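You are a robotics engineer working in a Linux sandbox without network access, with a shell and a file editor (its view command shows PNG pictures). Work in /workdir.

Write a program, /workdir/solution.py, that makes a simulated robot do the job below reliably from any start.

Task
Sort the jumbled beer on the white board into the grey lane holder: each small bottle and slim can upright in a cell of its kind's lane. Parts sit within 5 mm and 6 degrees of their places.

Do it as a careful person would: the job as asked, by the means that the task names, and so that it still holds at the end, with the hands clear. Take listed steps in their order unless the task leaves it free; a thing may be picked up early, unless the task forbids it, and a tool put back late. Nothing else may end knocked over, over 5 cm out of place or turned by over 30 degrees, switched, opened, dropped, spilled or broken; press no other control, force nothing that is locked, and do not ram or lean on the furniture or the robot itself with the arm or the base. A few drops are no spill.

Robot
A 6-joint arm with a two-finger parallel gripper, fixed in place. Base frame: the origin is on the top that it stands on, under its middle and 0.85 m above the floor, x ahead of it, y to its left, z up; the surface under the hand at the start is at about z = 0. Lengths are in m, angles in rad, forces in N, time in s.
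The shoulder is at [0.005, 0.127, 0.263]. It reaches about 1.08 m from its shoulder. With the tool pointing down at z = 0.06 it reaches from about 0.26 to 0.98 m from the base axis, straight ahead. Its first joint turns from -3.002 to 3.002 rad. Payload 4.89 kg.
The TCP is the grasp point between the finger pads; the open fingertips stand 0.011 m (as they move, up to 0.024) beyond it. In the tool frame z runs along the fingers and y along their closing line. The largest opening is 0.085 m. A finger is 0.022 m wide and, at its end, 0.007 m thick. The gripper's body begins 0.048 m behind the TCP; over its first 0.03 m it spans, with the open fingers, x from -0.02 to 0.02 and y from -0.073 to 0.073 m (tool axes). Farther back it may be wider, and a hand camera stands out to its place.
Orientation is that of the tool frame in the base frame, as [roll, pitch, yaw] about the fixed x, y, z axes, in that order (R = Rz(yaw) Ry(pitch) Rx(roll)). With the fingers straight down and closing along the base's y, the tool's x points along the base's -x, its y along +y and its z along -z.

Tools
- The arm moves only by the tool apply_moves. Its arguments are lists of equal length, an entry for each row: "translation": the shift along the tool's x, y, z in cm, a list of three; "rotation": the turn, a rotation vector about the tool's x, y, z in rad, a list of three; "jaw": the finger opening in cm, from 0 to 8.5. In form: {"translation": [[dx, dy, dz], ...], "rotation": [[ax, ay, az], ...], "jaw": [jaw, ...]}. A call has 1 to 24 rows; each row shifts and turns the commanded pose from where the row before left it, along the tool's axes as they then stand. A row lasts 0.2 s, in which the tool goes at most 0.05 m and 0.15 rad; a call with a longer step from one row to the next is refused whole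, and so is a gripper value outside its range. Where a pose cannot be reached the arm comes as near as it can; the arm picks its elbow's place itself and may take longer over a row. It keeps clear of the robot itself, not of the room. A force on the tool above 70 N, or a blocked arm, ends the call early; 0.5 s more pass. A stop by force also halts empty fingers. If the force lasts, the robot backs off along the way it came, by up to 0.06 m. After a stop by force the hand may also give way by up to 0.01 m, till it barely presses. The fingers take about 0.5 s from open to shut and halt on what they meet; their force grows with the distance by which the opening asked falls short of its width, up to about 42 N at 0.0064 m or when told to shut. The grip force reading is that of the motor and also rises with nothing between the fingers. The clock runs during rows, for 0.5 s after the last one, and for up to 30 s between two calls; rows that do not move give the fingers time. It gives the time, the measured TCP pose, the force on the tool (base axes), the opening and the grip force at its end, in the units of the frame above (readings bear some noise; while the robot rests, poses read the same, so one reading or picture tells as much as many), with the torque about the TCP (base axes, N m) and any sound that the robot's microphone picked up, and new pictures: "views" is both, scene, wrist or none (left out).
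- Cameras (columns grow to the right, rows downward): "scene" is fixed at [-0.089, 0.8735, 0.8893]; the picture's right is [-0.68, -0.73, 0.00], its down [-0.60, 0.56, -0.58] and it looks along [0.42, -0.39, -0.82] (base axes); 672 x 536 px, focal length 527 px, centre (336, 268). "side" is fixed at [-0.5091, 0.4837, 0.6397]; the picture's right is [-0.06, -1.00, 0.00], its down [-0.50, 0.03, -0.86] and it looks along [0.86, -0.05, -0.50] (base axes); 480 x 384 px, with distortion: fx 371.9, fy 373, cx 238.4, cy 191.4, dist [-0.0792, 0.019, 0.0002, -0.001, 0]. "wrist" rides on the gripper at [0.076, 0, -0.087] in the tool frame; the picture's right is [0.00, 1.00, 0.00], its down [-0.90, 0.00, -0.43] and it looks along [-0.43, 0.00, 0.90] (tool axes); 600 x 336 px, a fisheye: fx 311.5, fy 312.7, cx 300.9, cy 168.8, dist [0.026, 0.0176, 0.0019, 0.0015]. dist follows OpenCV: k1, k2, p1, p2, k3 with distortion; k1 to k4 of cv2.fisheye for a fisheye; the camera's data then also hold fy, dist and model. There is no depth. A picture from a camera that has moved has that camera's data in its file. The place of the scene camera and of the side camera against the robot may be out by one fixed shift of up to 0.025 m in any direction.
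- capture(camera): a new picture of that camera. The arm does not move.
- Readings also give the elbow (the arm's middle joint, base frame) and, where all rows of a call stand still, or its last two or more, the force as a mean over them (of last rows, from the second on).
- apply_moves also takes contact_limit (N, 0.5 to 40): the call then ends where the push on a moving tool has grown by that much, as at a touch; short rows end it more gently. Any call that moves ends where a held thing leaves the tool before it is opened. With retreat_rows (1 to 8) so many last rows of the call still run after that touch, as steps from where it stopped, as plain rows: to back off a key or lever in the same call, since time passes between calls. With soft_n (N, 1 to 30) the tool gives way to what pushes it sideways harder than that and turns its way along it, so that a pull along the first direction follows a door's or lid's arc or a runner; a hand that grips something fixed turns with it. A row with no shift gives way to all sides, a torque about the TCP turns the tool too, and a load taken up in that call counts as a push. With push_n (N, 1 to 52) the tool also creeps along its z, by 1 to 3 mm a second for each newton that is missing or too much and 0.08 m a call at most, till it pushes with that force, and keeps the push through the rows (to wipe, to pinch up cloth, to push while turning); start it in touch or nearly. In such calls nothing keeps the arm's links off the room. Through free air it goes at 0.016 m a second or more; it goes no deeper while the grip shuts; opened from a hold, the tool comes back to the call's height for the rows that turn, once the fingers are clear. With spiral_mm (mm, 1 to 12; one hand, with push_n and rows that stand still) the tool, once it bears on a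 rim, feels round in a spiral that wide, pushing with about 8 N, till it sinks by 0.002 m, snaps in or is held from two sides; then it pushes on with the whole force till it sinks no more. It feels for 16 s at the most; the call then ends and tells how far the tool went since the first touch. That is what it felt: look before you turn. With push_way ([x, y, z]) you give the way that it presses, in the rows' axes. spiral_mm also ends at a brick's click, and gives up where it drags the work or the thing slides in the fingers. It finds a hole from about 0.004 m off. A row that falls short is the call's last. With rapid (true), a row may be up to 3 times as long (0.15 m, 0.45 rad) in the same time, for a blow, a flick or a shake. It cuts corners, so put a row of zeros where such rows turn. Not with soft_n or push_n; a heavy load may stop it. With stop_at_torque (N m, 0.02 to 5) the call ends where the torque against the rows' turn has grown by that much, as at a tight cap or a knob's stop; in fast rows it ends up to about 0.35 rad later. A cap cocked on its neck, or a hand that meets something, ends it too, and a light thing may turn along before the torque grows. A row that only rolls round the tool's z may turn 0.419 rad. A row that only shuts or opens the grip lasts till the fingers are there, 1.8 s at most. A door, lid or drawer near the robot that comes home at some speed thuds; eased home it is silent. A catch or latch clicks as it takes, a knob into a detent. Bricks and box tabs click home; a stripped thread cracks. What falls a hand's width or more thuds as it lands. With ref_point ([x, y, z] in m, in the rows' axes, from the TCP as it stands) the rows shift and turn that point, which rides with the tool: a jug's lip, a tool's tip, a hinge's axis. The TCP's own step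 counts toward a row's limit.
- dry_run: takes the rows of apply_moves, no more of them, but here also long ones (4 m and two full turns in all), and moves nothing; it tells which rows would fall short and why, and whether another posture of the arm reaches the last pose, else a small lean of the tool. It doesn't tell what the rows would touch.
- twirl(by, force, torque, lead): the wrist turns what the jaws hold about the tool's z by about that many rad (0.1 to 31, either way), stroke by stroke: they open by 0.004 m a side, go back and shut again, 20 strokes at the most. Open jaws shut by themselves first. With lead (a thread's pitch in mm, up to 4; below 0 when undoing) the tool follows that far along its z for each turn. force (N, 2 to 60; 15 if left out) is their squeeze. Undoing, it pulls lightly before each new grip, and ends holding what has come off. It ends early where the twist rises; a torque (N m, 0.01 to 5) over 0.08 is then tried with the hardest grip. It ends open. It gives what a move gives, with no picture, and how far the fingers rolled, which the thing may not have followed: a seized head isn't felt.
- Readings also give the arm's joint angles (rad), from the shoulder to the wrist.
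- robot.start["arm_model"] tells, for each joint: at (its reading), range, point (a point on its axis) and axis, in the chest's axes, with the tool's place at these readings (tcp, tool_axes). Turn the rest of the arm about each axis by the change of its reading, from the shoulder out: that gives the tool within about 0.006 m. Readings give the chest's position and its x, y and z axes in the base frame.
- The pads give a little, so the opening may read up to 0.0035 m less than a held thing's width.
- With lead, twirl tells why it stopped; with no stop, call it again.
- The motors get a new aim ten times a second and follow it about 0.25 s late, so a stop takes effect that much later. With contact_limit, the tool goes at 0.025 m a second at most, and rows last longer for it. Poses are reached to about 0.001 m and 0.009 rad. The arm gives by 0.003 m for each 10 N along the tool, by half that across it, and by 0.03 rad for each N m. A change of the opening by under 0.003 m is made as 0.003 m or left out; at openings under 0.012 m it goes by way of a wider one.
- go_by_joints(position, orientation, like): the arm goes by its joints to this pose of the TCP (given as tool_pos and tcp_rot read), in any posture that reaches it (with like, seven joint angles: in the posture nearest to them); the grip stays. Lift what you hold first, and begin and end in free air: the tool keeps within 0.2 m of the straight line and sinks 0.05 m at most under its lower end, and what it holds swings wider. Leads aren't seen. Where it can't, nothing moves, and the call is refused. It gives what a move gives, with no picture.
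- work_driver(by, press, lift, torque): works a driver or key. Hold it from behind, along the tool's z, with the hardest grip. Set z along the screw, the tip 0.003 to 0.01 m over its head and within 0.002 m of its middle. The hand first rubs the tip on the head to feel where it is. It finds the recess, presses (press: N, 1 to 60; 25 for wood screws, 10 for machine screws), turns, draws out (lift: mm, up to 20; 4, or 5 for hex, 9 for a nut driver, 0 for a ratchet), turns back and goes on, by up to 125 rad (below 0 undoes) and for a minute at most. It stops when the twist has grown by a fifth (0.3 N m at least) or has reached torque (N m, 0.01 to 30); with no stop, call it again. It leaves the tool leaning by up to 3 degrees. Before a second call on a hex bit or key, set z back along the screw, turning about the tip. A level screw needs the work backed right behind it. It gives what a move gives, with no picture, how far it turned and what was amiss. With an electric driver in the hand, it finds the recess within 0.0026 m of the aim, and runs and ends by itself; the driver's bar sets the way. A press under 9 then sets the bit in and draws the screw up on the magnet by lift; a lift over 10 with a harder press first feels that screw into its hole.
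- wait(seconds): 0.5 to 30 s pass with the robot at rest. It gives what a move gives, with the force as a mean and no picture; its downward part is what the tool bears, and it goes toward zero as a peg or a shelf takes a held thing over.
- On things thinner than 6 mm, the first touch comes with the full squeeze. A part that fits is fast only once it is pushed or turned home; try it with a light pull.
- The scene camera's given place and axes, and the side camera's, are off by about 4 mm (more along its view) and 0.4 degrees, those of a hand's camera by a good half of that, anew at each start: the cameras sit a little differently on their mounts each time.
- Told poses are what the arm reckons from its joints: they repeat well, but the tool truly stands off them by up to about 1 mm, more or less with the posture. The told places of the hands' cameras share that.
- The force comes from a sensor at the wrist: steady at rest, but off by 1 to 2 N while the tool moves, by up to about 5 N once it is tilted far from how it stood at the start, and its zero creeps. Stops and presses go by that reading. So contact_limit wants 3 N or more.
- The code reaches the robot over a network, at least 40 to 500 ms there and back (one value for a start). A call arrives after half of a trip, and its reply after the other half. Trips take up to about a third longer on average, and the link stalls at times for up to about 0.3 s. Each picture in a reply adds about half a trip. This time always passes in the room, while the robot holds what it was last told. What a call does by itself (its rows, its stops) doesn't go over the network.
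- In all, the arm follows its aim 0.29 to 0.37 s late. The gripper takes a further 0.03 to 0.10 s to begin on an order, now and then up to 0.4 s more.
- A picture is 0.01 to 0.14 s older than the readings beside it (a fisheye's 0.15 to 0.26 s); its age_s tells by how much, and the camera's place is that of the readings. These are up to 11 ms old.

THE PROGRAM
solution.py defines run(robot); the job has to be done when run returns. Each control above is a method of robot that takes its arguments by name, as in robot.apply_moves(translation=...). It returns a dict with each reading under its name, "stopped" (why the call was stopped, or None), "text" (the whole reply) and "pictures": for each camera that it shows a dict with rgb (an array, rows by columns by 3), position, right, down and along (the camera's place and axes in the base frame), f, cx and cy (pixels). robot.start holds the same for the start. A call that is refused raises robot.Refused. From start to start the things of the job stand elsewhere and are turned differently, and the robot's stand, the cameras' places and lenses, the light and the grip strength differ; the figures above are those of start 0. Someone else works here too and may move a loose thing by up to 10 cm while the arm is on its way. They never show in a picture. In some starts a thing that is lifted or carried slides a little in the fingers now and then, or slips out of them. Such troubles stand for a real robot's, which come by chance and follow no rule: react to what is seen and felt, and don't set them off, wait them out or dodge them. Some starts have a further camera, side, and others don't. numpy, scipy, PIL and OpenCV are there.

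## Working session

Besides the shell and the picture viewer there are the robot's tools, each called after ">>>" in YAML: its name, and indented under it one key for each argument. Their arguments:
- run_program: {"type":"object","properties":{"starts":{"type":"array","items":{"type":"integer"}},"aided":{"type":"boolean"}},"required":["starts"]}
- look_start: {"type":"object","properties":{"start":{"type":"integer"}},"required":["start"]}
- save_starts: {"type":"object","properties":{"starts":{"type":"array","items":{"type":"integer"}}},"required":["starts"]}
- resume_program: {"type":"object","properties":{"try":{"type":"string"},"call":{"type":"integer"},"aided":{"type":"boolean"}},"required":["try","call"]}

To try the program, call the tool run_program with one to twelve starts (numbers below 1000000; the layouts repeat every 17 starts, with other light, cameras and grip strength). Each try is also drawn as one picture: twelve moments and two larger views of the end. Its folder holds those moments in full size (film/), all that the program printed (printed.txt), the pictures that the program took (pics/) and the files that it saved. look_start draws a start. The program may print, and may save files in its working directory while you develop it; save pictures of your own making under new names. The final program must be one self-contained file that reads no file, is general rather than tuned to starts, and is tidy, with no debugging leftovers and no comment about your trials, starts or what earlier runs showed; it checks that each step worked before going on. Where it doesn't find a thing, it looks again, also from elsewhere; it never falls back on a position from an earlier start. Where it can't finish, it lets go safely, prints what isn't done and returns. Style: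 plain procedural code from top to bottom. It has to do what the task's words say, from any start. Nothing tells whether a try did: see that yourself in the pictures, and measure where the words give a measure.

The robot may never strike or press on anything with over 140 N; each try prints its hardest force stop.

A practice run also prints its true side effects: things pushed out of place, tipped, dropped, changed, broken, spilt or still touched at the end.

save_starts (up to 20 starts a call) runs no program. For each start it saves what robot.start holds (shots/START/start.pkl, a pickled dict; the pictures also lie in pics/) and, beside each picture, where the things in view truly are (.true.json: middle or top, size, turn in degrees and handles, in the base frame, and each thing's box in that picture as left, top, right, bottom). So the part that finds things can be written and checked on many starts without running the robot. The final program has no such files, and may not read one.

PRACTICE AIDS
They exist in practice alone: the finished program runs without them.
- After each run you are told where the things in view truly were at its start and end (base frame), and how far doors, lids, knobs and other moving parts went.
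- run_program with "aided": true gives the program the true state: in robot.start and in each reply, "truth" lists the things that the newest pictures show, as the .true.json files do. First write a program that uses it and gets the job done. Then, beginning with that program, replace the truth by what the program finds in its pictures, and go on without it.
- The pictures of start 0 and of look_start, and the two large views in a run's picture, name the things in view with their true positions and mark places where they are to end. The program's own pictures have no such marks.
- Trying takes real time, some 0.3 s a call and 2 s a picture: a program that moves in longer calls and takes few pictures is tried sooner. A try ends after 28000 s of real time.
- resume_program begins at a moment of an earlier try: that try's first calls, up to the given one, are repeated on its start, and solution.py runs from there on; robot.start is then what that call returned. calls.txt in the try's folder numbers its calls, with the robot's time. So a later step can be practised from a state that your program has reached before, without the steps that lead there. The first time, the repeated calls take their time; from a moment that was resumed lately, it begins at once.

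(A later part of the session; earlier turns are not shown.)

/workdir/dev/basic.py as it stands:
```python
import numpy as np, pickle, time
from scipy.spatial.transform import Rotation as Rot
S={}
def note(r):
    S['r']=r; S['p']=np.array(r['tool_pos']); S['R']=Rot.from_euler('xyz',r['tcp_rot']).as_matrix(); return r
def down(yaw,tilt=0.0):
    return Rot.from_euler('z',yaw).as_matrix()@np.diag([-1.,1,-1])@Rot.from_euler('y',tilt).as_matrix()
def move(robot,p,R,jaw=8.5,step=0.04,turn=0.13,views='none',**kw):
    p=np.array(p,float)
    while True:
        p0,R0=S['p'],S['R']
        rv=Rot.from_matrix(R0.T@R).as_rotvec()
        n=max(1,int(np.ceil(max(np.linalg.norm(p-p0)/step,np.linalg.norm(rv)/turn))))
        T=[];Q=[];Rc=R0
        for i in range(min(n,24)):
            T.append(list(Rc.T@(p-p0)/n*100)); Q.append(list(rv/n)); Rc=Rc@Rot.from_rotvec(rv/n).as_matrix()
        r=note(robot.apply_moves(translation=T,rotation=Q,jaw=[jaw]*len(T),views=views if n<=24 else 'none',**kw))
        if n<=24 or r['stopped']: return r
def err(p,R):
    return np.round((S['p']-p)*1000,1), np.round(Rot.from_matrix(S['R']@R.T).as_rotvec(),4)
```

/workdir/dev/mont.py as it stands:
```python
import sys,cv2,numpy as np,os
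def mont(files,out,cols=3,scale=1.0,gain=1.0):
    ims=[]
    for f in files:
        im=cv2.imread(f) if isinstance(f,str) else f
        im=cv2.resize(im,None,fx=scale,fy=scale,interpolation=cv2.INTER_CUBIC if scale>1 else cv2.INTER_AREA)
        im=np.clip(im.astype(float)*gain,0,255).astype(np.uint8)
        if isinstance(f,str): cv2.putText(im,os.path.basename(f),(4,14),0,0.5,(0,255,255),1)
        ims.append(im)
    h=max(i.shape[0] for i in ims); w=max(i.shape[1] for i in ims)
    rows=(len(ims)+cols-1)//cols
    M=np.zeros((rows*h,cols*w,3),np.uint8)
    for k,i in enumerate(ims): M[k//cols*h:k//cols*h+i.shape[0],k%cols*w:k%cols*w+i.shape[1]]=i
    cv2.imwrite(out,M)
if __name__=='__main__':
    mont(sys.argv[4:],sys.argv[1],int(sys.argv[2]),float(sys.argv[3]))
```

>>> run_program:
  starts: [14]
  aided: true

```text
start 14: the program ran to its end; ended at 86 s after 58 calls; force stops 0; side effects: none; picture: runs/004_start14/film.png
truly, at the start (base frame, m): small pilsner bottle middle [0.436, 0.207, 0.097], turned -150.0 degrees; small pilsner bottle middle [0.346, 0.127, 0.097], turned -103.0 degrees; small pilsner bottle middle [0.439, 0.82, 0.097], turned -56.0 degrees; small pilsner bottle middle [0.354, 0.741, 0.097], turned -9.0 degrees; slim wheat can middle [0.442, 0.735, 0.076], turned -150.0 degrees; slim wheat can middle [0.259, 0.21, 0.076], turned -103.0 degrees; slim wheat can middle [0.424, 0.472, 0.035], turned 174.0 degrees; slim wheat can middle [0.174, 0.175, 0.035], turned -172.0 degrees; slim wheat can middle [0.302, 0.82, 0.035], turned 93.0 degrees; slim wheat can middle [0.436, 0.125, 0.076], turned 85.0 degrees; slim lager can middle [0.349, 0.212, 0.076], turned -150.0 degrees; slim lager can middle [0.256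, 0.126, 0.076], turned -103.0 degrees; slim lager can middle [0.262, 0.738, 0.076], turned -56.0 degrees; slim lager can middle [0.436, 0.627, 0.035], turned 6.0 degrees; slim lager can middle [0.436, 0.32, 0.035], turned -9.0 degrees; slim lager can middle [0.172, 0.777, 0.035], turned 173.0 degrees
truly, at the end (base frame, m): small pilsner bottle middle [0.436, 0.207, 0.097], turned -150.0 degrees; small pilsner bottle middle [0.346, 0.127, 0.097], turned -103.0 degrees; small pilsner bottle middle [0.439, 0.82, 0.097], turned -56.0 degrees; small pilsner bottle middle [0.261, 0.578, 0.101], turned -9.0 degrees; slim wheat can middle [0.442, 0.735, 0.076], turned -150.0 degrees; slim wheat can middle [0.259, 0.21, 0.076], turned -103.0 degrees; slim wheat can middle [0.424, 0.472, 0.035], turned 174.0 degrees; slim wheat can middle [0.174, 0.175, 0.035], turned -172.0 degrees; slim wheat can middle [0.302, 0.82, 0.035], turned 93.0 degrees; slim wheat can middle [0.436, 0.125, 0.076], turned 85.0 degrees; slim lager can middle [0.349, 0.212, 0.076], turned -150.0 degrees; slim lager can middle [0.256, 0.126, 0.076], turned -103.0 degrees; slim lager can middle [0.262, 0.738, 0.076], turned -56.0 degrees; slim lager can middle [0.436, 0.627, 0.035], turned 6.0 degrees; slim lager can middle [0.436, 0.32, 0.035], turned -9.0 degrees; slim lager can middle [0.172, 0.777, 0.035], turned 173.0 degrees
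tre': [0.172, 0.777, 0.035], 'size': [0.053, 0.053, 0.134], 'yaw': 173.0, 'tilt': 90, 'foot_top_z': [0.006, 0.065]}], 'pictures': {}}
{'name': 'small pilsner bottle', 'centre': [0.436, 0.207, 0.097], 'size': [0.055, 0.055, 0.175], 'yaw': -150.0, 'tilt': 0, 'foot_top_z': [0.009, 0.184]}
{'name': 'small pilsner bottle', 'centre': [0.346, 0.127, 0.097], 'size': [0.055, 0.055, 0.175], 'yaw': -103.0, 'tilt': 0, 'foot_top_z': [0.009, 0.184]}
{'name': 'small pilsner bottle', 'centre': [0.439, 0.82, 0.097], 'size': [0.055, 0.055, 0.175], 'yaw': -56.0, 'tilt': 0, 'foot_top_z': [0.009, 0.184]}
{'name': 'small pilsner bottle', 'centre': [0.261, 0.578, 0.101], 'size': [0.055, 0.055, 0.175], 'yaw': -9.0, 'tilt': 0, 'foot_top_z': [0.013, 0.188]}
{'name': 'slim wheat can', 'centre': [0.442, 0.735, 0.076], 'size': [0.053, 0.053, 0.134], 'yaw': -150.0, 'tilt': 0, 'foot_top_z': [0.009, 0.143]}
{'name': 'slim wheat can', 'centre': [0.259, 0.21, 0.076], 'size': [0.053, 0.053, 0.134], 'yaw': -103.0, 'tilt': 0, 'foot_top_z': [0.009, 0.143]}
{'name': 'slim wheat can', 'centre': [0.424, 0.472, 0.035], 'size': [0.053, 0.053, 0.134], 'yaw': 174.0, 'tilt': 90, 'foot_top_z': [-0.002, 0.073]}
{'name': 'slim wheat can', 'centre': [0.174, 0.175, 0.035], 'size': [0.053, 0.053, 0.134], 'yaw': -172.0, 'tilt': 90, 'foot_top_z': [0.006, 0.065]}
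{'name': 'slim wheat can', 'centre': [0.302, 0.82, 0.035], 'size': [0.053, 0.053, 0.134], 'yaw': 93.0, 'tilt': 90, 'foot_top_z': [-0.002, 0.073]}
{'name': 'slim wheat can', 'centre': [0.436, 0.125, 0.076], 'size': [0.053, 0.053, 0.134], 'yaw': 85.0, 'tilt': 0, 'foot_top_z': [0.009, 0.143]}
{'name': 'slim lager can', 'centre': [0.349, 0.212, 0.076], 'size': [0.053, 0.053, 0.134], 'yaw': -150.0, 'tilt': 0, 'foot_top_z': [0.009, 0.143]}
{'name': 'slim lager can', 'centre': [0.256, 0.126, 0.076], 'size': [0.053, 0.053, 0.134], 'yaw': -103.0, 'tilt': 0, 'foot_top_z': [0.009, 0.143]}
{'name': 'slim lager can', 'centre': [0.262, 0.738, 0.076], 'size': [0.053, 0.053, 0.134], 'yaw': -56.0, 'tilt': 0, 'foot_top_z': [0.009, 0.143]}
{'name': 'slim lager can', 'centre': [0.436, 0.627, 0.035], 'size': [0.053, 0.053, 0.134], 'yaw': 6.0, 'tilt': 90, 'foot_top_z': [0.006, 0.065]}
{'name': 'slim lager can', 'centre': [0.436, 0.32, 0.035], 'size': [0.053, 0.053, 0.134], 'yaw': -9.0, 'tilt': 90, 'foot_top_z': [-0.002, 0.073]}
{'name': 'slim lager can', 'centre': [0.172, 0.777, 0.035], 'size': [0.053, 0.053, 0.134], 'yaw': 173.0, 'tilt': 90, 'foot_top_z': [0.006, 0.065]}
```

```bash
cd /workdir/runs/004_start14; cut -c1-520 printed.txt | grep -v "^{'name" | sed 's/joint angles[^]]*]//' | head -60; ls pics | grep png | tr '\n' ' '; f=(pics/*wrist.png); python3 ../../dev/mont.py /tmp/a.png 3 1 ${f[@]:1:10};  python3 ../../dev/mont.py /tmp/b.png 3 1 ${f[@]:11:12}
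```

```text
[0.35, 0.3, 0.38] -1.57 -0.4 (array([-0.3,  0.5, -0.2]), array([0.002 , 0.0033, 0.    ])) None
[0.5, 0.25, 0.38] -1.57 -0.4 (array([ 0. , -0.5,  0.4]), array([-0.001 ,  0.0015, -0.0012])) None
[0.22, 0.3, 0.38] -1.57 -0.3 (array([ 0.1, -0.2, -0.8]), array([-0.006 , -0.0015,  0.0049])) None
[0.22, 0.3, 0.28] -2.2 -0.3 (array([0. , 1. , 0.2]), array([ 0.0061, -0.0002, -0.0066])) None
[0.1, 0.4, 0.25] -1.57 -0.3 (array([-0.1, -0.9, -0.1]), array([-0.004 ,  0.0015, -0.0011])) None
[0.1, 0.6, 0.3] 0 -0.9 (array([-0.6, -0.2,  0.6]), array([ 0.0022, -0.001 ,  0.0012])) None
[0.35, 0.4, 0.35] 0 -1.1 (array([-117.9,   95. ,  -23.7]), array([0.0017, 0.095 , 0.0057])) None
[0.35, 0.6, 0.35] 0.8 -1.1 (array([-0.1, -0.9,  0.3]), array([-0.0027, -0.0028, -0.0071])) None
[0.2, 0.7, 0.3] 1.57 -0.3 (array([0. , 0. , 0.3]), array([0.002 , 0.0006, 0.0048])) None
[0.0, 0.7, 0.3] 1.0 -0.3 (array([0.1, 0.3, 0.3]), array([ 0.0015, -0.0014, -0.0005])) None
above {'stopped': None, 'time_s': 32.2, 'tool_pos': [0.1776, 0.3624, 0.2729], 'tcp_rot': [3.133, 0.092, -2.288], 'ft_force': [-0.5, 1.1, -0.1], 'torque': [-0.16, -0.07, 0.0], 'gripper_width': 0.0752, 'finger_force': 0.1, ', 'out of reach, approached as far as the arm can': "row 1 (row 1: the arm would meet the robot's body; short by 0.038 m and 0.017 rad)", "joints allow a turn about the tool's z of": [2.967, -2.967]}
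down {'stopped': None, 'time_s': 33.4, 'tool_pos': [0.1781, 0.3618, 0.2714], 'tcp_rot': [3.133, 0.092, -2.288], 'ft_force': [-0.3, 0.9, 0.2], 'torque': [-0.14, -0.04, 0.01], 'gripper_width': 0.0752, 'finger_force': 0.1, ', 'out of reach, approached as far as the arm can': "row 1 (row 1: the arm would meet the robot's body; short by 0.016 m and 0.0 rad)", "joints allow a turn about the tool's z of": [0.0, -2.967]}
shut {'stopped': None, 'time_s': 35.2, 'tool_pos': [0.1782, 0.3618, 0.2713], 'tcp_rot': [3.133, 0.092, -2.288], 'ft_force': [-0.3, 1.0, 0.1], 'mean force': [-0.17, 0.9, 0.08], 'torque': [-0.15, -0.04, 0.0], 'gripper_width': 0.0, 'finger_force': 16.3, ', "joints allow a turn about the tool's z of": [0.0, -2.967]}
wait {'stopped': None, 'time_s': 36.4, 'tool_pos': [0.1782, 0.3618, 0.2713], 'tcp_rot': [3.133, 0.092, -2.288], 'ft_force': [-0.2, 0.9, 0.1], 'mean force': [-0.2, 0.93, 0.09], 'torque': [-0.14, -0.04, 0.01], 'gripper_width': 0.0, 'finger_force': 16.4, '}
lift {'stopped': None, 'time_s': 37.5, 'tool_pos': [0.1782, 0.3618, 0.2713], 'tcp_rot': [3.133, 0.092, -2.288], 'ft_force': [-0.3, 0.8, 0.1], 'torque': [-0.13, -0.05, 0.01], 'gripper_width': 0.0, 'finger_force': 16.4, ', 'out of reach, approached as far as the arm can': "row 1 (row 1: the arm would meet the robot's body; short by 0.019 m and 0.017 rad)", "joints allow a turn about the tool's z of": [0.0, -2.967]}
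wait {'stopped': None, 'time_s': 38.9, 'tool_pos': [0.1782, 0.3618, 0.2713], 'tcp_rot': [3.133, 0.092, -2.288], 'ft_force': [-0.4, 1.0, 0.3], 'mean force': [-0.17, 0.86, 0.08], 'torque': [-0.15, -0.06, 0.01], 'gripper_width': 0.0, 'finger_force': 16.8, '}
over {'stopped': None, 'time_s': 41.4, 'tool_pos': [0.3261, 0.5064, 0.2003], 'tcp_rot': [-3.138, -0.002, -2.36], 'ft_force': [0.1, -0.2, 0.0], 'torque': [0.02, 0.0, 0.01], 'gripper_width': 0.0, 'finger_force': 16.4, ', "joints allow a turn about the tool's z of": [2.967, -3.142]}
near {'stopped': None, 'time_s': 42.9, 'tool_pos': [0.3255, 0.5078, 0.1641], 'tcp_rot': [-3.138, -0.002, -2.36], 'ft_force': [0.1, 0.2, 0.1], 'torque': [-0.03, 0.0, 0.02], 'gripper_width': 0.0, 'finger_force': 16.1, ', "joints allow a turn about the tool's z of": [2.967, -2.967]}
set {'stopped': None, 'time_s': 45.8, 'tool_pos': [0.3258, 0.508, 0.1258], 'tcp_rot': [3.137, 0.003, -2.354], 'ft_force': [0.1, 0.3, 0.3], 'torque': [-0.04, 0.02, 0.03], 'gripper_width': 0.0, 'finger_force': 16.5, ', "joints allow a turn about the tool's z of": [2.967, -2.967]}
wait {'stopped': None, 'time_s': 47.1, 'tool_pos': [0.3257, 0.5079, 0.1258], 'tcp_rot': [3.137, 0.003, -2.354], 'ft_force': [0.4, 0.3, 0.2], 'mean force': [0.22, 0.3, 0.28], 'torque': [-0.04, 0.07, 0.04], 'gripper_width': 0.0, 'finger_force': 16.1, '}
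open {'stopped': None, 'time_s': 48.6, 'tool_pos': [0.3257, 0.5079, 0.1257], 'tcp_rot': [3.137, 0.003, -2.354], 'ft_force': [0.3, 0.2, 0.3], 'mean force': [0.23, 0.31, 0.3], 'torque': [-0.02, 0.05, 0.03], 'gripper_width': 0.0648, 'finger_force': 0.1, ', "joints allow a turn about the tool's z of": [2.967, -2.967]}
up {'stopped': None, 'time_s': 50.7, 'tool_pos': [0.3256, 0.5077, 0.2455], 'tcp_rot': [3.136, -0.002, -2.354], 'ft_force': [0.2, 0.3, -0.5], 'torque': [-0.05, 0.02, 0.0], 'gripper_width': 0.0648, 'finger_force': 0.1, ', "joints allow a turn about the tool's z of": [2.967, -2.967]}
above {'stopped': None, 'time_s': 53.4, 'tool_pos': [0.3544, 0.7409, 0.2496], 'tcp_rot': [3.141, 0.003, -3.141], 'ft_force': [0.4, 0.0, 0.1], 'torque': [0.0, 0.04, 0.0], 'gripper_width': 0.0556, 'finger_force': 0.1, ', "joints allow a turn about the tool's z of": [1.92, -4.014]}
down {'stopped': None, 'time_s': 55.2, 'tool_pos': [0.3544, 0.7406, 0.18], 'tcp_rot': [-3.14, 0.003, -3.141], 'ft_force': [0.5, 0.5, 0.0], 'torque': [-0.08, 0.07, 0.03], 'gripper_width': 0.0556, 'finger_force': 0.0, ', "joints allow a turn about the tool's z of": [1.92, -4.014]}
shut {'stopped': None, 'time_s': 57.0, 'tool_pos': [0.3544, 0.7406, 0.1801], 'tcp_rot': [-3.14, 0.003, -3.141], 'ft_force': [-0.1, 1.0, 0.9], 'mean force': [0.15, 0.69, 0.63], 'torque': [-0.1, 0.0, 0.02], 'gripper_width': 0.0288, 'finger_force': 23.1, ', "joints allow a turn about the tool's z of": [1.92, -4.014]}
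wait {'stopped': None, 'time_s': 58.2, 'tool_pos': [0.3544, 0.7406, 0.1801], 'tcp_rot': [-3.14, 0.003, -3.141], 'ft_force': [0.0, 0.9, 1.0], 'mean force': [0.0, 0.95, 0.95], 'torque': [-0.07, 0.03, 0.02], 'gripper_width': 0.0288, 'finger_force': 22.5, '}
lift {'stopped': None, 'time_s': 60.0, 'tool_pos': [0.3537, 0.7411, 0.25], 'tcp_rot': [-3.14, 0.003, -3.141], 'ft_force': [0.4, 0.4, -4.7], 'torque': [-0.06, 0.05, 0.01], 'gripper_width': 0.0288, 'finger_force': 22.8, ', "joints allow a turn about the tool's z of": [1.92, -4.014]}
wait {'stopped': None, 'time_s': 61.4, 'tool_pos': [0.3539, 0.7412, 0.2502], 'tcp_rot': [-3.14, 0.003, -3.141], 'ft_force': [0.5, 0.3, -4.7], 'mean force': [0.35, 0.11, -4.83], 'torque': [-0.04, 0.06, 0.01], 'gripper_width': 0.0288, 'finger_force': 22.5, '}
over {'stopped': None, 'time_s': 63.7, 'tool_pos': [0.2611, 0.5782, 0.2503], 'tcp_rot': [-3.138, 0.0, -3.141], 'ft_force': [0.3, 0.1, -4.0], 'torque': [-0.02, 0.04, 0.01], 'gripper_width': 0.0288, 'finger_force': 23.0, ', "joints allow a turn about the tool's z of": [1.92, -4.014]}
near {'stopped': None, 'time_s': 65.2, 'tool_pos': [0.2609, 0.5786, 0.2126], 'tcp_rot': [3.14, -0.007, 3.142], 'ft_force': [0.6, 0.0, -4.1], 'torque': [0.0, 0.07, 0.01], 'gripper_width': 0.0288, 'finger_force': 22.4, ', "joints allow a turn about the tool's z of": [1.92, -4.014]}
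set {'stopped': "stopped in row 10: the force on the tool changed by as much as was asked; the commanded pose now lies on the row's line, as far along as the tool got", 'time_s': 67.9, 'tool_pos': [0.2625, 0.5776, 0.1845], 'tcp_rot': [3.14, -0.002, 3.141], 'ft_force': [0.1, 0.4, -2.3], 'torque': [0.0, -0.08, 0.02], 'gripper_width': 0.0288, 'finger_force': 22.0, ', "joints allow a turn about the tool's z of": [1.92, -4.014], 'stopped in row 10': "the forc
wait {'stopped': None, 'time_s': 69.2, 'tool_pos': [0.2625, 0.5776, 0.1845], 'tcp_rot': [3.14, -0.002, 3.141], 'ft_force': [0.5, 0.3, -3.2], 'mean force': [0.44, 0.31, -3.0], 'torque': [0.03, -0.04, 0.02], 'gripper_width': 0.0288, 'finger_force': 22.7, '}
open {'stopped': None, 'time_s': 70.5, 'tool_pos': [0.2625, 0.5777, 0.1845], 'tcp_rot': [3.14, -0.002, 3.141], 'ft_force': [0.5, -0.1, 0.0], 'mean force': [0.34, 0.01, -0.6], 'torque': [0.0, 0.06, 0.01], 'gripper_width': 0.0504, 'finger_force': 0.0, ', "joints allow a turn about the tool's z of": [1.92, -4.014]}
up {'stopped': None, 'time_s': 72.6, 'tool_pos': [0.262, 0.577, 0.3043], 'tcp_rot': [-3.14, 0.007, -3.141], 'ft_force': [0.2, -0.3, -0.7], 'torque': [0.04, 0.03, 0.0], 'gripper_width': 0.0504, 'finger_force': 0.0, ', "joints allow a turn about the tool's z of": [1.92, -4.014]}
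time_s: 72.6
tool_pos: [0.262, 0.577, 0.3043]
tcp_rot: [-3.14, 0.007, -3.141]
ft_force: [0.2, -0.3, -0.7]
torque: [0.04, 0.03, 0.0]
gripper_width: 0.0504
finger_force: 0.0

elbow: [0.12, 0.109, 0.6689]
joints allow a turn about the tool's z of: [1.92, -4.014]
chest position: [0.0, 0.0002, 0.2631]
chest axes: [[1.0, 0.0, 0.0], [0.0, 1.0, 0.0], [0.0, 0.0, 1.0]]
[0.2611, 0.578, 0.3041] [-3.14, 0.005, -3.141] 73.9
[0.2611, 0.578, 0.3042] [-3.14, 0.005, -3.141] 75.0
[0.2607, 0.5771, 0.3041] [-3.14, 0.005, -3.141] 76.1
[0.2607, 0.5771, 0.3041] [-3.14, 0.005, -3.141] 77.2
[0.2607, 0.5771, 0.3041] [-3.14, 0.005, -3.141] 78.3
[0.2599, 0.5776, 0.304] [-3.14, 0.005, -3.141] 79.4
[0.2599, 0.5776, 0.304] [-3.14, 0.005, -3.141] 80.5
[0.2599, 0.5776, 0.304] [-3.14, 0.005, -3.141] 81.6
[0.2599, 0.5776, 0.304] [-3.14, 0.005, -3.141] 82.8
[0.2599, 0.5776, 0.304] [-3.14, 0.005, -3.141] 83.9
[0.2599, 0.5776, 0.304] [-3.14, 0.005, -3.141] 85.0
[0.2599, 0.5776, 0.304] [-3.14, 0.005, -3.141] 86.1
{'stopped': None, 'text': 'every row is in reach', 'every row is in reach': '', 'truth': [{'name': 'small pilsner bottle', 'centre': [0.436, 0.207, 0.097], 'size': [0.055, 0.055, 0.175], 'yaw': -150.0, 'tilt': 0, 'foot_top_z': [0.009, 0.184]}, {'name': 'small pilsner bottle', 'centre': [0.346, 0.127, 0.097], 'size': [0.055, 0.055, 0.175], 'yaw': -103.0, 'tilt': 0, 'foot_top_z': [0.009, 0.184]}, {'name': 'small pilsner bottle', 'centre': [0.439, 0.82, 0.097], 'size': [0.055, 0.055, 0.175], 'yaw': -56.0, 'tilt': 0, '
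000_scene.png 000_side.png 000_wrist.png 002_wrist.png 005_wrist.png 007_wrist.png 009_wrist.png 012_wrist.png 015_wrist.png 017_wrist.png 019_wrist.png 022_wrist.png 025_wrist.png 027_wrist.png 029_wrist.png 032_scene.png 032_wrist.png 034_scene.png 034_wrist.png 036_wrist.png 040_scene.png 040_wrist.png 041_wrist.png 042_wrist.png 046_scene.png 046_wrist.png 048_scene.png 048_wrist.png 050_wrist.png 054_scene.png 054_wrist.png 
```

View /tmp/a.png

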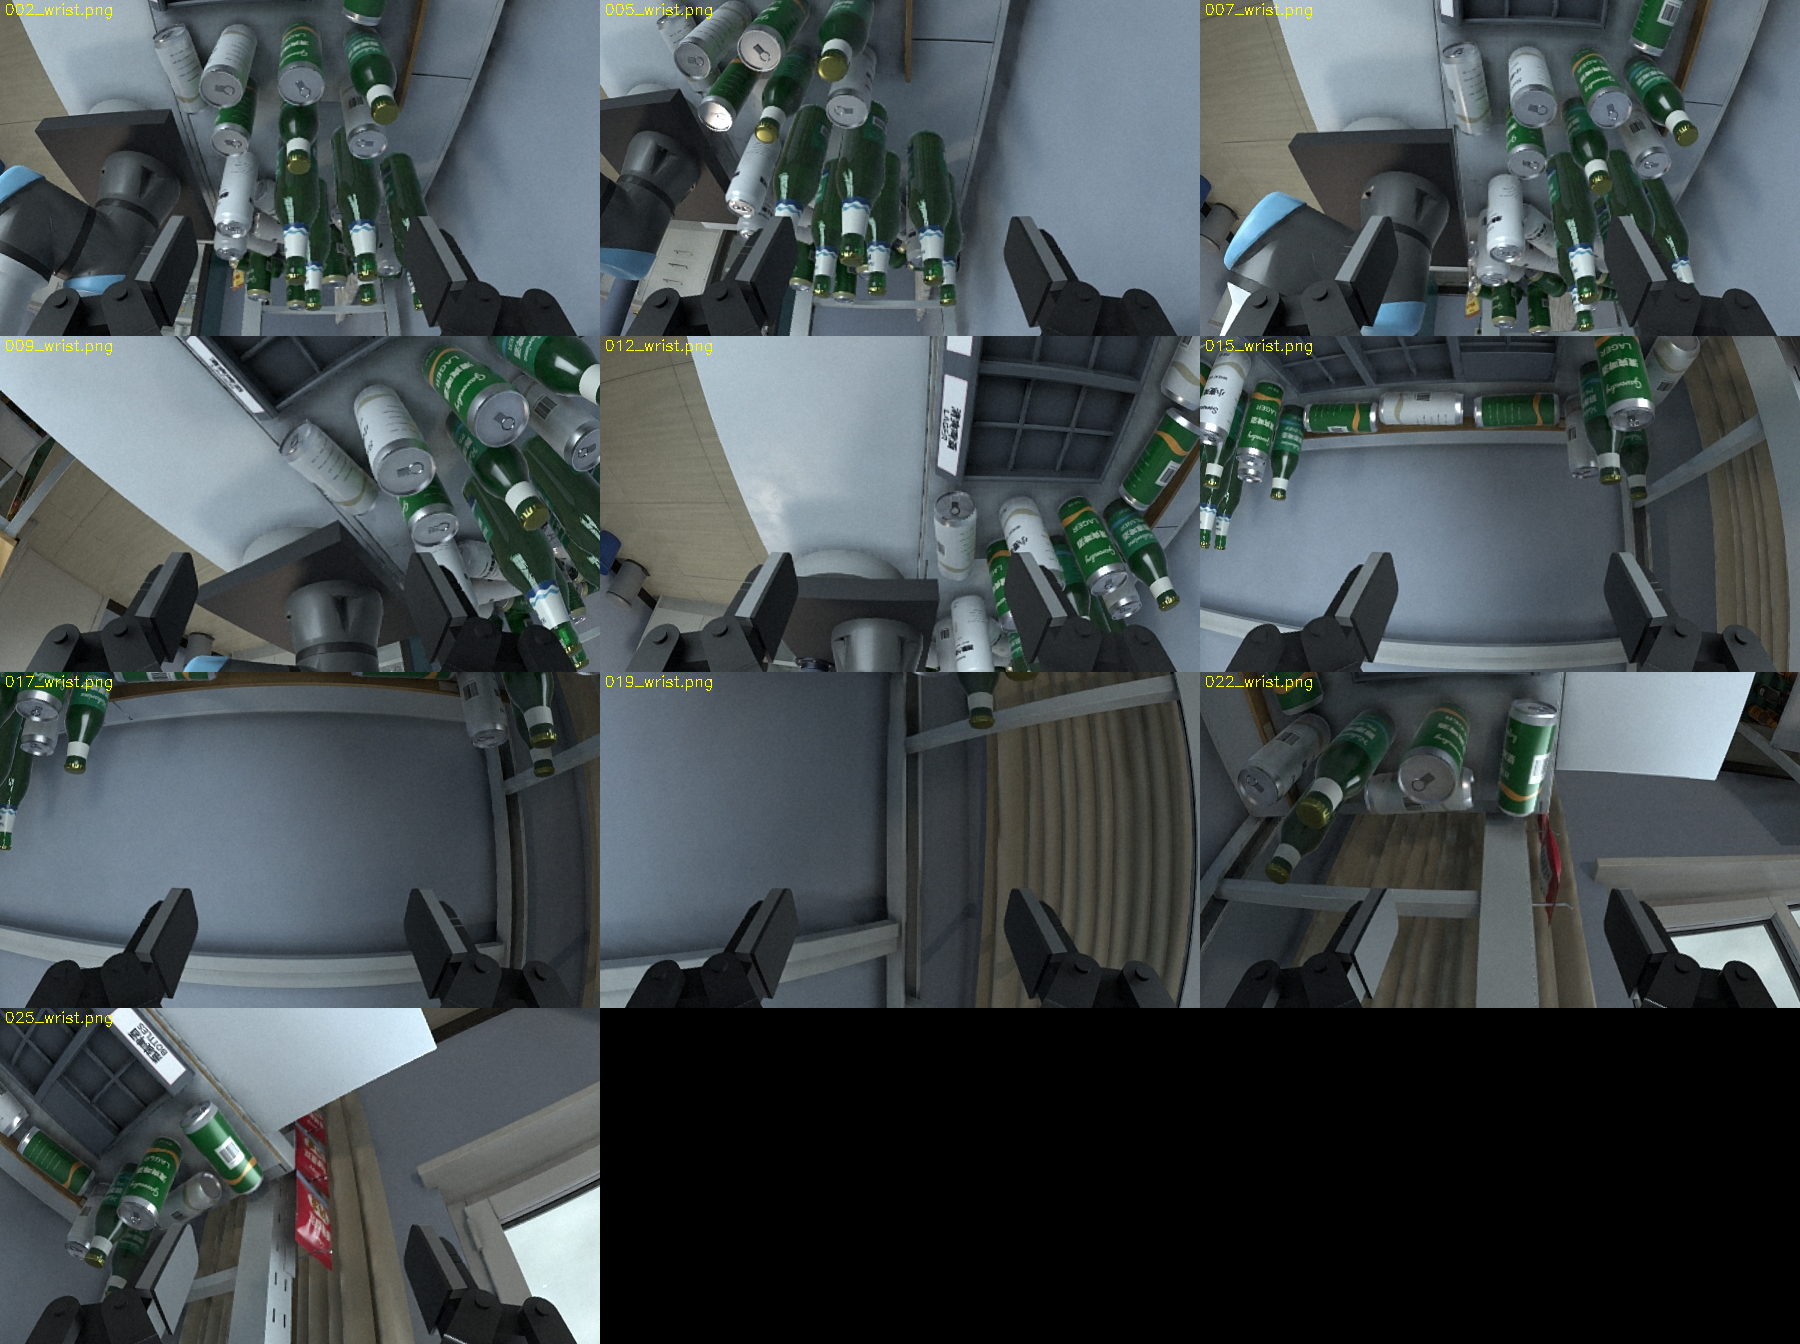

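View /tmp/b.png

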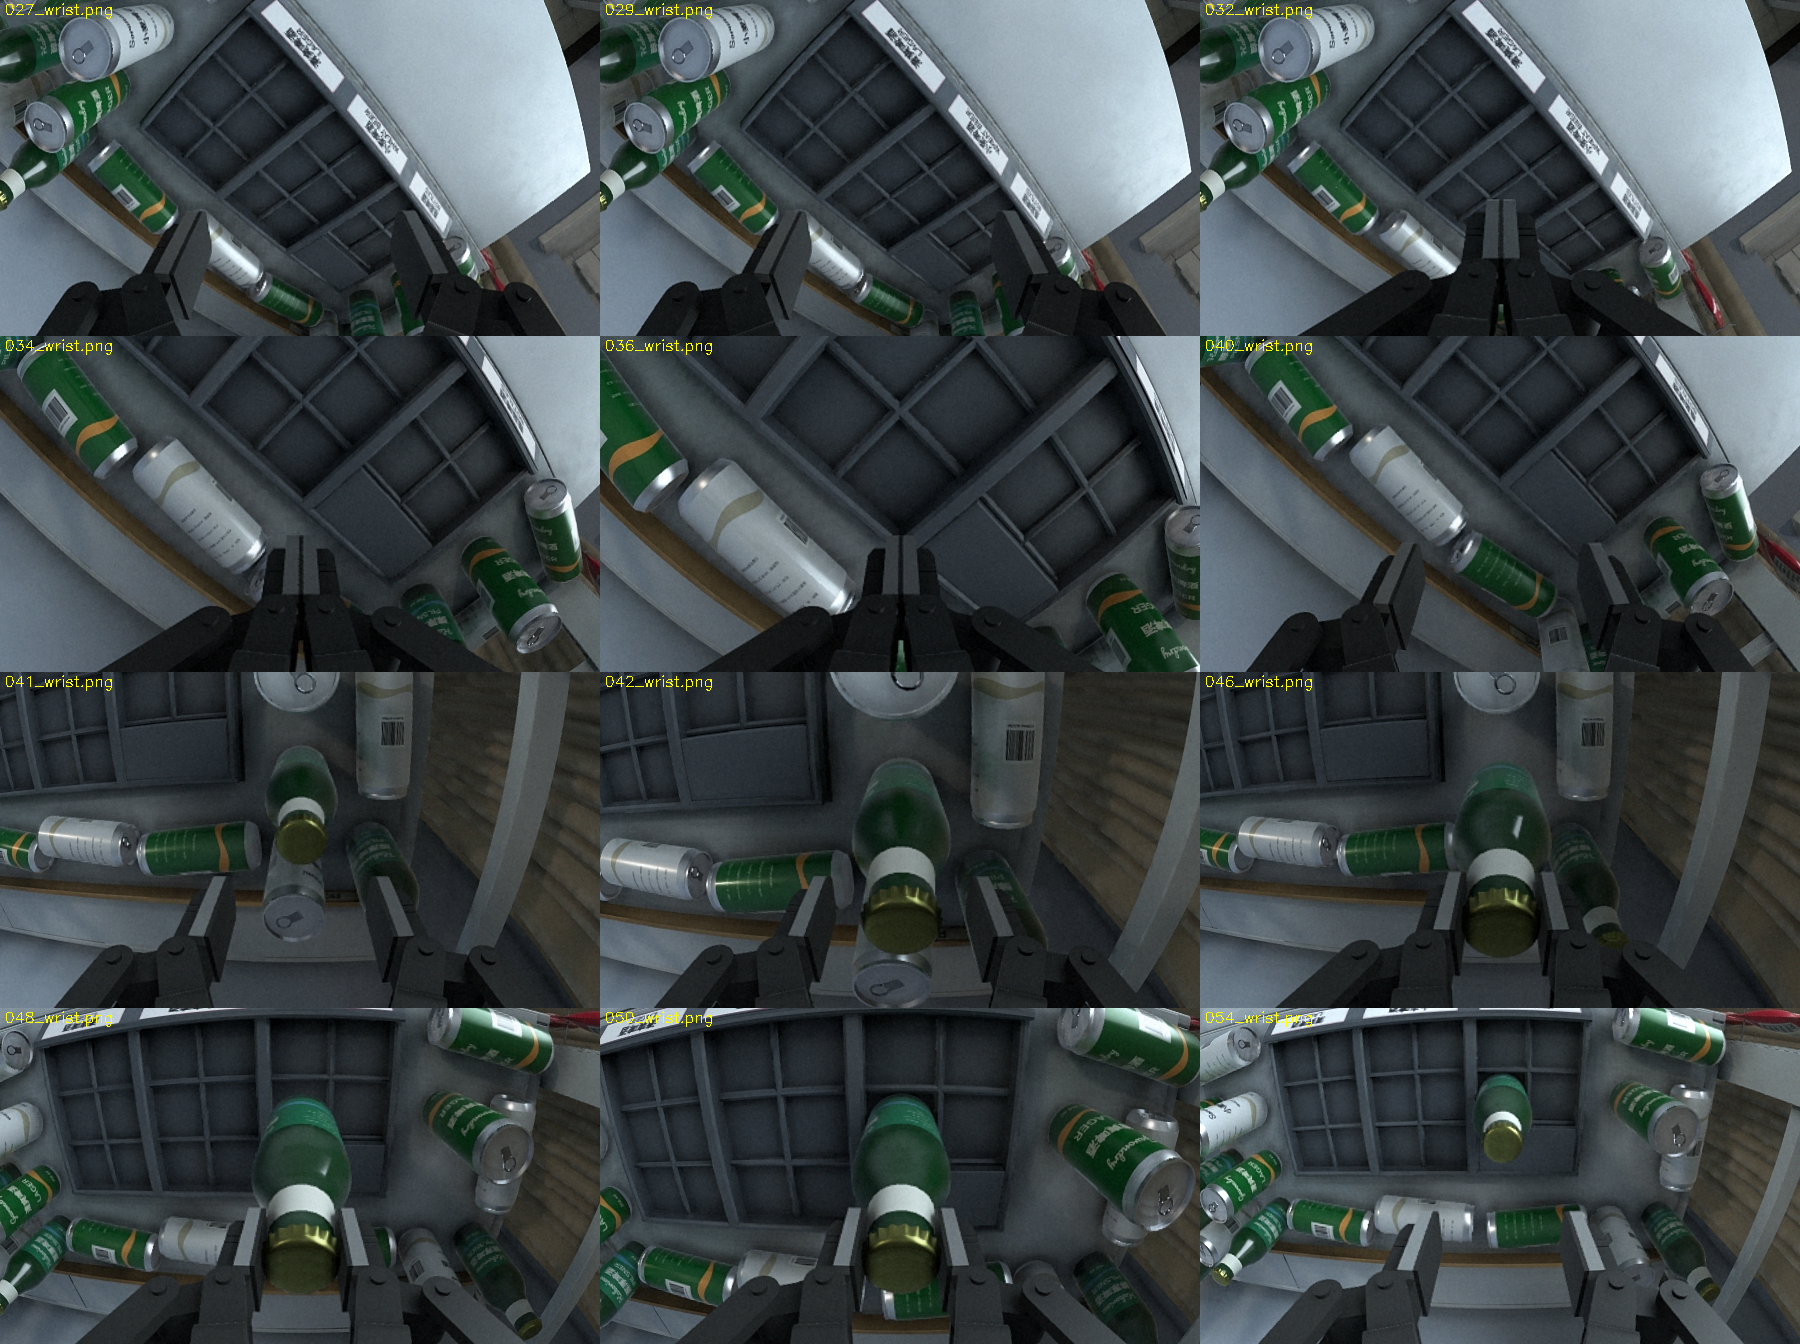

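```bash
cd /workdir/runs/004_start14; grep -o "^[a-z]* {\|'joint angles[^]]*]\|'elbow[^]]*]" printed.txt | paste - - | head -14; grep "^set" printed.txt | tail -1; ls film
```

```text
above {	'joint angles': [0.895, -0.288, 0.0, 2.295, 2.1, 1.567, 0.042]
down {	'joint angles': [0.892, -0.288, 0.0, 2.299, 2.105, 1.566, 0.038]
shut {	'joint angles': [0.892, -0.288, 0.0, 2.3, 2.105, 1.566, 0.038]
wait {	'joint angles': [0.892, -0.288, 0.0, 2.3, 2.105, 1.566, 0.038]
lift {	'joint angles': [0.892, -0.288, 0.0, 2.3, 2.105, 1.566, 0.038]
wait {	'joint angles': [0.892, -0.288, 0.0, 2.3, 2.105, 1.566, 0.038]
over {	'joint angles': [0.852, 0.323, 0.0, 1.855, 2.175, 1.574, 0.072]
near {	'joint angles': [0.853, 0.379, 0.0, 1.888, 2.265, 1.574, 0.073]
set {	'joint angles': [0.85, 0.442, 0.0, 1.923, 2.368, 1.566, 0.063]
wait {	'joint angles': [0.85, 0.442, 0.0, 1.923, 2.368, 1.566, 0.063]
open {	'joint angles': [0.85, 0.442, 0.0, 1.923, 2.368, 1.566, 0.063]
up {	'joint angles': [0.85, 0.265, 0.0, 1.798, 2.063, 1.566, 0.063]
above {	'joint angles': [1.025, 0.785, 0.0, 0.972, 1.759, 1.573, 1.025]
down {	'joint angles': [1.025, 0.834, 0.0, 1.066, 1.901, 1.574, 1.025]
set {'stopped': "stopped in row 10: the force on the tool changed by as much as was asked; the commanded pose now lies on the row's line, as far along as the tool got", 'time_s': 67.9, 'tool_pos': [0.2625, 0.5776, 0.1845], 'tcp_rot': [3.14, -0.002, 3.141], 'ft_force': [0.1, 0.4, -2.3], 'torque': [0.0, -0.08, 0.02], 'gripper_width': 0.0288, 'finger_force': 22.0, 'joint angles': [1.012, 0.426, 0.0, 1.754, 2.178, 1.567, 1.012], "joints allow a turn about the tool's z of": [1.92, -4.014], 'stopped in row 10': "the force on the tool changed by as much as was asked; the commanded pose now lies on the row's line, as far along as the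 tool got"}
00_0s.png
01_11s.png
02_17s.png
03_27s.png
04_38s.png
05_41s.png
06_51s.png
07_57s.png
08_64s.png
09_73s.png
10_78s.png
11_86s.png
```

View /workdir/runs/004_start14/pics/032_scene.png

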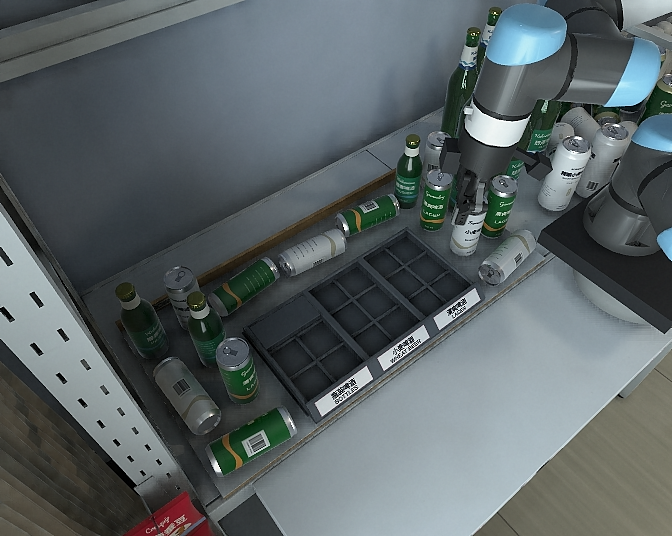

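```bash
cd /workdir; cat dev/basic.py > solution.py; cat >> solution.py <<'EOF'
def run(robot):
    note(robot.start)
    move(robot,[0.36,0.45,0.28],down(0))
    def dry(*poses):
        p0,R0=S['p'],S['R'];T=[];Q=[]
        for p,R in poses:
            T.append(list(R0.T@(np.array(p)-p0)*100)); Q.append(list(Rot.from_matrix(R0.T@R).as_rotvec())); p0,R0=np.array(p),R
        return robot.dry_run(translation=T,rotation=Q,jaw=[8.5]*len(T))['text']
    for z in (0.06,0.135,0.2,0.28,0.36):
        for x,y in ((0.259,0.21),(0.256,0.126),(0.346,0.127),(0.174,0.175),(0.2,0.31),(0.2,0.375),(0.35,0.21),(0.436,0.125)):
            print(x,y,z,dry(([0.36,0.45,z],down(0)),([x,y,z],down(0))))
    for yaw in (-2.4,-1.6,-0.8,0.8,1.6,2.4):
        for x,y in ((0.259,0.21),(0.256,0.126),(0.2,0.31)):
            print(x,y,'yaw',yaw,dry(([0.36,0.45,0.2],down(yaw)),([x,y,0.2],down(yaw))))
EOF
```

```text
(no output)
```

>>> run_program:
  starts: [14]

```text
start 14: the program ran to its end; ended at 13 s after 59 calls; force stops 0; side effects: none; picture: runs/005_start14/film.png
truly, at the start (base frame, m): small pilsner bottle middle [0.436, 0.207, 0.097], turned -150.0 degrees; small pilsner bottle middle [0.346, 0.127, 0.097], turned -103.0 degrees; small pilsner bottle middle [0.439, 0.82, 0.097], turned -56.0 degrees; small pilsner bottle middle [0.354, 0.741, 0.097], turned -9.0 degrees; slim wheat can middle [0.442, 0.735, 0.076], turned -150.0 degrees; slim wheat can middle [0.259, 0.21, 0.076], turned -103.0 degrees; slim wheat can middle [0.424, 0.472, 0.035], turned 174.0 degrees; slim wheat can middle [0.174, 0.175, 0.035], turned -172.0 degrees; slim wheat can middle [0.302, 0.82, 0.035], turned 93.0 degrees; slim wheat can middle [0.436, 0.125, 0.076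], turned 85.0 degrees; slim lager can middle [0.349, 0.212, 0.076], turned -150.0 degrees; slim lager can middle [0.256, 0.126, 0.076], turned -103.0 degrees; slim lager can middle [0.262, 0.738, 0.076], turned -56.0 degrees; slim lager can middle [0.436, 0.627, 0.035], turned 6.0 degrees; slim lager can middle [0.436, 0.32, 0.035], turned -9.0 degrees; slim lager can middle [0.172, 0.777, 0.035], turned 173.0 degrees
truly, at the end (base frame, m): small pilsner bottle middle [0.436, 0.207, 0.097], turned -150.0 degrees; small pilsner bottle middle [0.346, 0.127, 0.097], turned -103.0 degrees; small pilsner bottle middle [0.439, 0.82, 0.097], turned -56.0 degrees; small pilsner bottle middle [0.354, 0.741, 0.097], turned -9.0 degrees; slim wheat can middle [0.442, 0.735, 0.076], turned -150.0 degrees; slim wheat can middle [0.259, 0.21, 0.076], turned -103.0 degrees; slim wheat can middle [0.424, 0.472, 0.035], turned 174.0 degrees; slim wheat can middle [0.174, 0.175, 0.035], turned -172.0 degrees; slim wheat can middle [0.302, 0.82, 0.035], turned 93.0 degrees; slim wheat can middle [0.436, 0.125, 0.076], turned 85.0 degrees; slim lager can middle [0.349, 0.212, 0.076], turned -150.0 degrees; slim lager can middle [0.256, 0.126, 0.076], turned -103.0 degrees; slim lager can middle [0.262, 0.738, 0.076], turned -56.0 degrees; slim lager can middle [0.436, 0.627, 0.035], turned 6.0 degrees; slim lager can middle [0.436, 0.32, 0.035], turned -9.0 degrees; slim lager can middle [0.172, 0.777, 0.035], turned 173.0 degrees
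e tool turned by [-0.192, 0.192, 0.0] rad about the base axes)
0.2 0.31 0.2 every row is in reach
0.2 0.375 0.2 every row is in reach
0.35 0.21 0.2 every row is in reach
0.436 0.125 0.2 every row is in reach
0.259 0.21 0.28 every row is in reach
0.256 0.126 0.28 every row is in reach
0.346 0.127 0.28 every row is in reach
0.174 0.175 0.28 every row is in reach
0.2 0.31 0.28 would fall short: row 2 (row 2: the arm would meet the robot's body; short by 0.02 m and 0.0 rad; no clear posture reaches the last pose from here; it does with the tool turned by [-0.262, 0.0, 0.0] rad about the base axes)
0.2 0.375 0.28 every row is in reach
0.35 0.21 0.28 every row is in reach
0.436 0.125 0.28 every row is in reach
0.259 0.21 0.36 every row is in reach
0.256 0.126 0.36 every row is in reach
0.346 0.127 0.36 every row is in reach
0.174 0.175 0.36 would fall short: row 2 (row 2: the arm would meet the robot's body; short by 0.147 m and 0.0 rad; another posture of the arm reaches the last pose)
0.2 0.31 0.36 would fall short: row 2 (row 2: the arm would meet the robot's body; short by 0.044 m and 0.0 rad; no clear posture reaches the last pose from here; it does with the tool turned by [-0.262, 0.0, 0.0] rad about the base axes)
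0.2 0.375 0.36 every row is in reach
0.35 0.21 0.36 every row is in reach
0.436 0.125 0.36 every row is in reach
0.259 0.21 yaw -2.4 would fall short: row 1, 2 (row 1: joint 6 at its end (1 is at the shoulder); short by 0.002 m and 0.07 rad; another posture of the arm reaches the last pose)
0.256 0.126 yaw -2.4 would fall short: row 1, 2 (row 1: joint 6 at its end (1 is at the shoulder); short by 0.002 m and 0.07 rad; another posture of the arm reaches the last pose)
0.2 0.31 yaw -2.4 would fall short: row 1, 2 (row 1: joint 6 at its end (1 is at the shoulder); short by 0.002 m and 0.07 rad; another posture of the arm reaches the last pose)
0.259 0.21 yaw -1.6 every row is in reach
0.256 0.126 yaw -1.6 every row is in reach
0.2 0.31 yaw -1.6 every row is in reach
0.259 0.21 yaw -0.8 every row is in reach
0.256 0.126 yaw -0.8 every row is in reach
0.2 0.31 yaw -0.8 every row is in reach
0.259 0.21 yaw 0.8 every row is in reach
0.256 0.126 yaw 0.8 every row is in reach
0.2 0.31 yaw 0.8 every row is in reach
0.259 0.21 yaw 1.6 every row is in reach
0.256 0.126 yaw 1.6 every row is in reach
0.2 0.31 yaw 1.6 every row is in reach
0.259 0.21 yaw 2.4 every row is in reach
0.256 0.126 yaw 2.4 every row is in reach
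0.2 0.31 yaw 2.4 every row is in reach
```

```bash
cd /workdir/runs; cat 005*/printed.txt | cut -c1-330
```

```text
0.259 0.21 0.06 every row is in reach
0.256 0.126 0.06 would fall short: row 2 (row 2: the arm would meet the robot's body; short by 0.053 m and 0.0 rad; no clear posture reaches the last pose from here; it does with the tool turned by [-0.192, 0.192, 0.0] rad about the base axes)
0.346 0.127 0.06 every row is in reach
0.174 0.175 0.06 would fall short: row 2 (row 2: the arm would meet the robot's body; short by 0.068 m and 0.0 rad; another posture of the arm reaches the last pose)
0.2 0.31 0.06 every row is in reach
0.2 0.375 0.06 every row is in reach
0.35 0.21 0.06 every row is in reach
0.436 0.125 0.06 every row is in reach
0.259 0.21 0.135 every row is in reach
0.256 0.126 0.135 would fall short: row 2 (row 2: the arm would meet the robot's body; short by 0.014 m and 0.0 rad; no clear posture reaches the last pose from here; it does with the tool turned by [-0.262, 0.0, 0.0] rad about the base axes)
0.346 0.127 0.135 every row is in reach
0.174 0.175 0.135 would fall short: row 2 (row 2: the arm would meet the robot's body; short by 0.036 m and 0.0 rad; no clear posture reaches the last pose from here; it does with the tool turned by [-0.262, 0.0, 0.0] rad about the base axes)
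0.2 0.31 0.135 every row is in reach
0.2 0.375 0.135 every row is in reach
0.35 0.21 0.135 every row is in reach
0.436 0.125 0.135 every row is in reach
0.259 0.21 0.2 every row is in reach
0.256 0.126 0.2 every row is in reach
0.346 0.127 0.2 every row is in reach
0.174 0.175 0.2 would fall short: row 2 (row 2: the arm would meet the robot's body; short by 0.009 m and 0.0 rad; no clear posture reaches the last pose from here; it does with the tool turned by [-0.192, 0.192, 0.0] rad about the base axes)
0.2 0.31 0.2 every row is in reach
0.2 0.375 0.2 every row is in reach
0.35 0.21 0.2 every row is in reach
0.436 0.125 0.2 every row is in reach
0.259 0.21 0.28 every row is in reach
0.256 0.126 0.28 every row is in reach
0.346 0.127 0.28 every row is in reach
0.174 0.175 0.28 every row is in reach
0.2 0.31 0.28 would fall short: row 2 (row 2: the arm would meet the robot's body; short by 0.02 m and 0.0 rad; no clear posture reaches the last pose from here; it does with the tool turned by [-0.262, 0.0, 0.0] rad about the base axes)
0.2 0.375 0.28 every row is in reach
0.35 0.21 0.28 every row is in reach
0.436 0.125 0.28 every row is in reach
0.259 0.21 0.36 every row is in reach
0.256 0.126 0.36 every row is in reach
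0.346 0.127 0.36 every row is in reach
0.174 0.175 0.36 would fall short: row 2 (row 2: the arm would meet the robot's body; short by 0.147 m and 0.0 rad; another posture of the arm reaches the last pose)
0.2 0.31 0.36 would fall short: row 2 (row 2: the arm would meet the robot's body; short by 0.044 m and 0.0 rad; no clear posture reaches the last pose from here; it does with the tool turned by [-0.262, 0.0, 0.0] rad about the base axes)
0.2 0.375 0.36 every row is in reach
0.35 0.21 0.36 every row is in reach
0.436 0.125 0.36 every row is in reach
0.259 0.21 yaw -2.4 would fall short: row 1, 2 (row 1: joint 6 at its end (1 is at the shoulder); short by 0.002 m and 0.07 rad; another posture of the arm reaches the last pose)
0.256 0.126 yaw -2.4 would fall short: row 1, 2 (row 1: joint 6 at its end (1 is at the shoulder); short by 0.002 m and 0.07 rad; another posture of the arm reaches the last pose)
0.2 0.31 yaw -2.4 would fall short: row 1, 2 (row 1: joint 6 at its end (1 is at the shoulder); short by 0.002 m and 0.07 rad; another posture of the arm reaches the last pose)
0.259 0.21 yaw -1.6 every row is in reach
0.256 0.126 yaw -1.6 every row is in reach
0.2 0.31 yaw -1.6 every row is in reach
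0.259 0.21 yaw -0.8 every row is in reach
0.256 0.126 yaw -0.8 every row is in reach
0.2 0.31 yaw -0.8 every row is in reach
0.259 0.21 yaw 0.8 every row is in reach
0.256 0.126 yaw 0.8 every row is in reach
0.2 0.31 yaw 0.8 every row is in reach
0.259 0.21 yaw 1.6 every row is in reach
0.256 0.126 yaw 1.6 every row is in reach
0.2 0.31 yaw 1.6 every row is in reach
0.259 0.21 yaw 2.4 every row is in reach
0.256 0.126 yaw 2.4 every row is in reach
0.2 0.31 yaw 2.4 every row is in reach
```

```bash
cd /workdir; cat > dev/kin.py <<'EOF'
def ik(p,R):
    t=R[:,2]; w=p-0.2421*t-[0.06,0,0.263]; r=np.hypot(w[0],w[1])
    if r<0.135: return None
    q1=np.arctan2(w[1],w[0])-np.arcsin(0.134/r); u=np.array([np.cos(q1),np.sin(q1),0]); v=np.array([-u[1],u[0],0])
    q5=np.arccos(np.clip(t@v,-1,1)); a=np.arctan2(-t@u,-t[2]); d=np.cos(a)*u-np.sin(a)*np.array([0,0,1.])
    w1=w-0.1*d; X,Z=w1@u,w1[2]; c=(X*X+Z*Z-0.425**2-0.392**2)/(2*0.425*0.392)
    if abs(c)>1: return None
    q3=np.arccos(c); q2=np.arctan2(X,Z)-np.arctan2(0.392*np.sin(q3),0.425+0.392*c)
    q6=np.arctan2(R[:,0]@np.cross(t,-d),-R[:,0]@d)
    return np.array([q1,q2,q3,q2+q3-a,q5,q6])
EOF
cat dev/basic.py dev/kin.py > solution.py; cat >> solution.py <<'EOF'
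def run(robot):
    note(robot.start)
    r=move(robot,[0.40,0.50,0.28],down(0))
    print(r['joint angles'],ik(S['p'],S['R']))
    def dry(poses):
        p0,R0=S['p'],S['R'];T=[];Q=[]
        for p,R in poses:
            T.append(list(R0.T@(np.array(p)-p0)*100)); Q.append(list(Rot.from_matrix(R0.T@R).as_rotvec())); p0,R0=np.array(p),R
        return robot.dry_run(translation=T,rotation=Q,jaw=[8.5]*len(T))['text']
    rng=np.random.default_rng(0); out=[]
    for i in range(500):
        tilt=rng.choice([0,0,rng.uniform(0,0.9)]); az=rng.uniform(-np.pi,np.pi)
        R=Rot.from_rotvec([tilt*np.cos(az),tilt*np.sin(az),0]).as_matrix()@down(rng.uniform(-1.8,3))
        z=rng.uniform(0.03,0.4); ang=rng.uniform(0.2,1.7); u=np.array([np.cos(ang),np.sin(ang),0])
        poses=[(np.array([0.06,0,z])+u*rr,R) for rr in np.linspace(0.56,0.18,24)]
        out.append((poses,dry(poses)))
    pickle.dump(out,open('dry.pkl','wb'))
EOF
```

```text
(no output)
```

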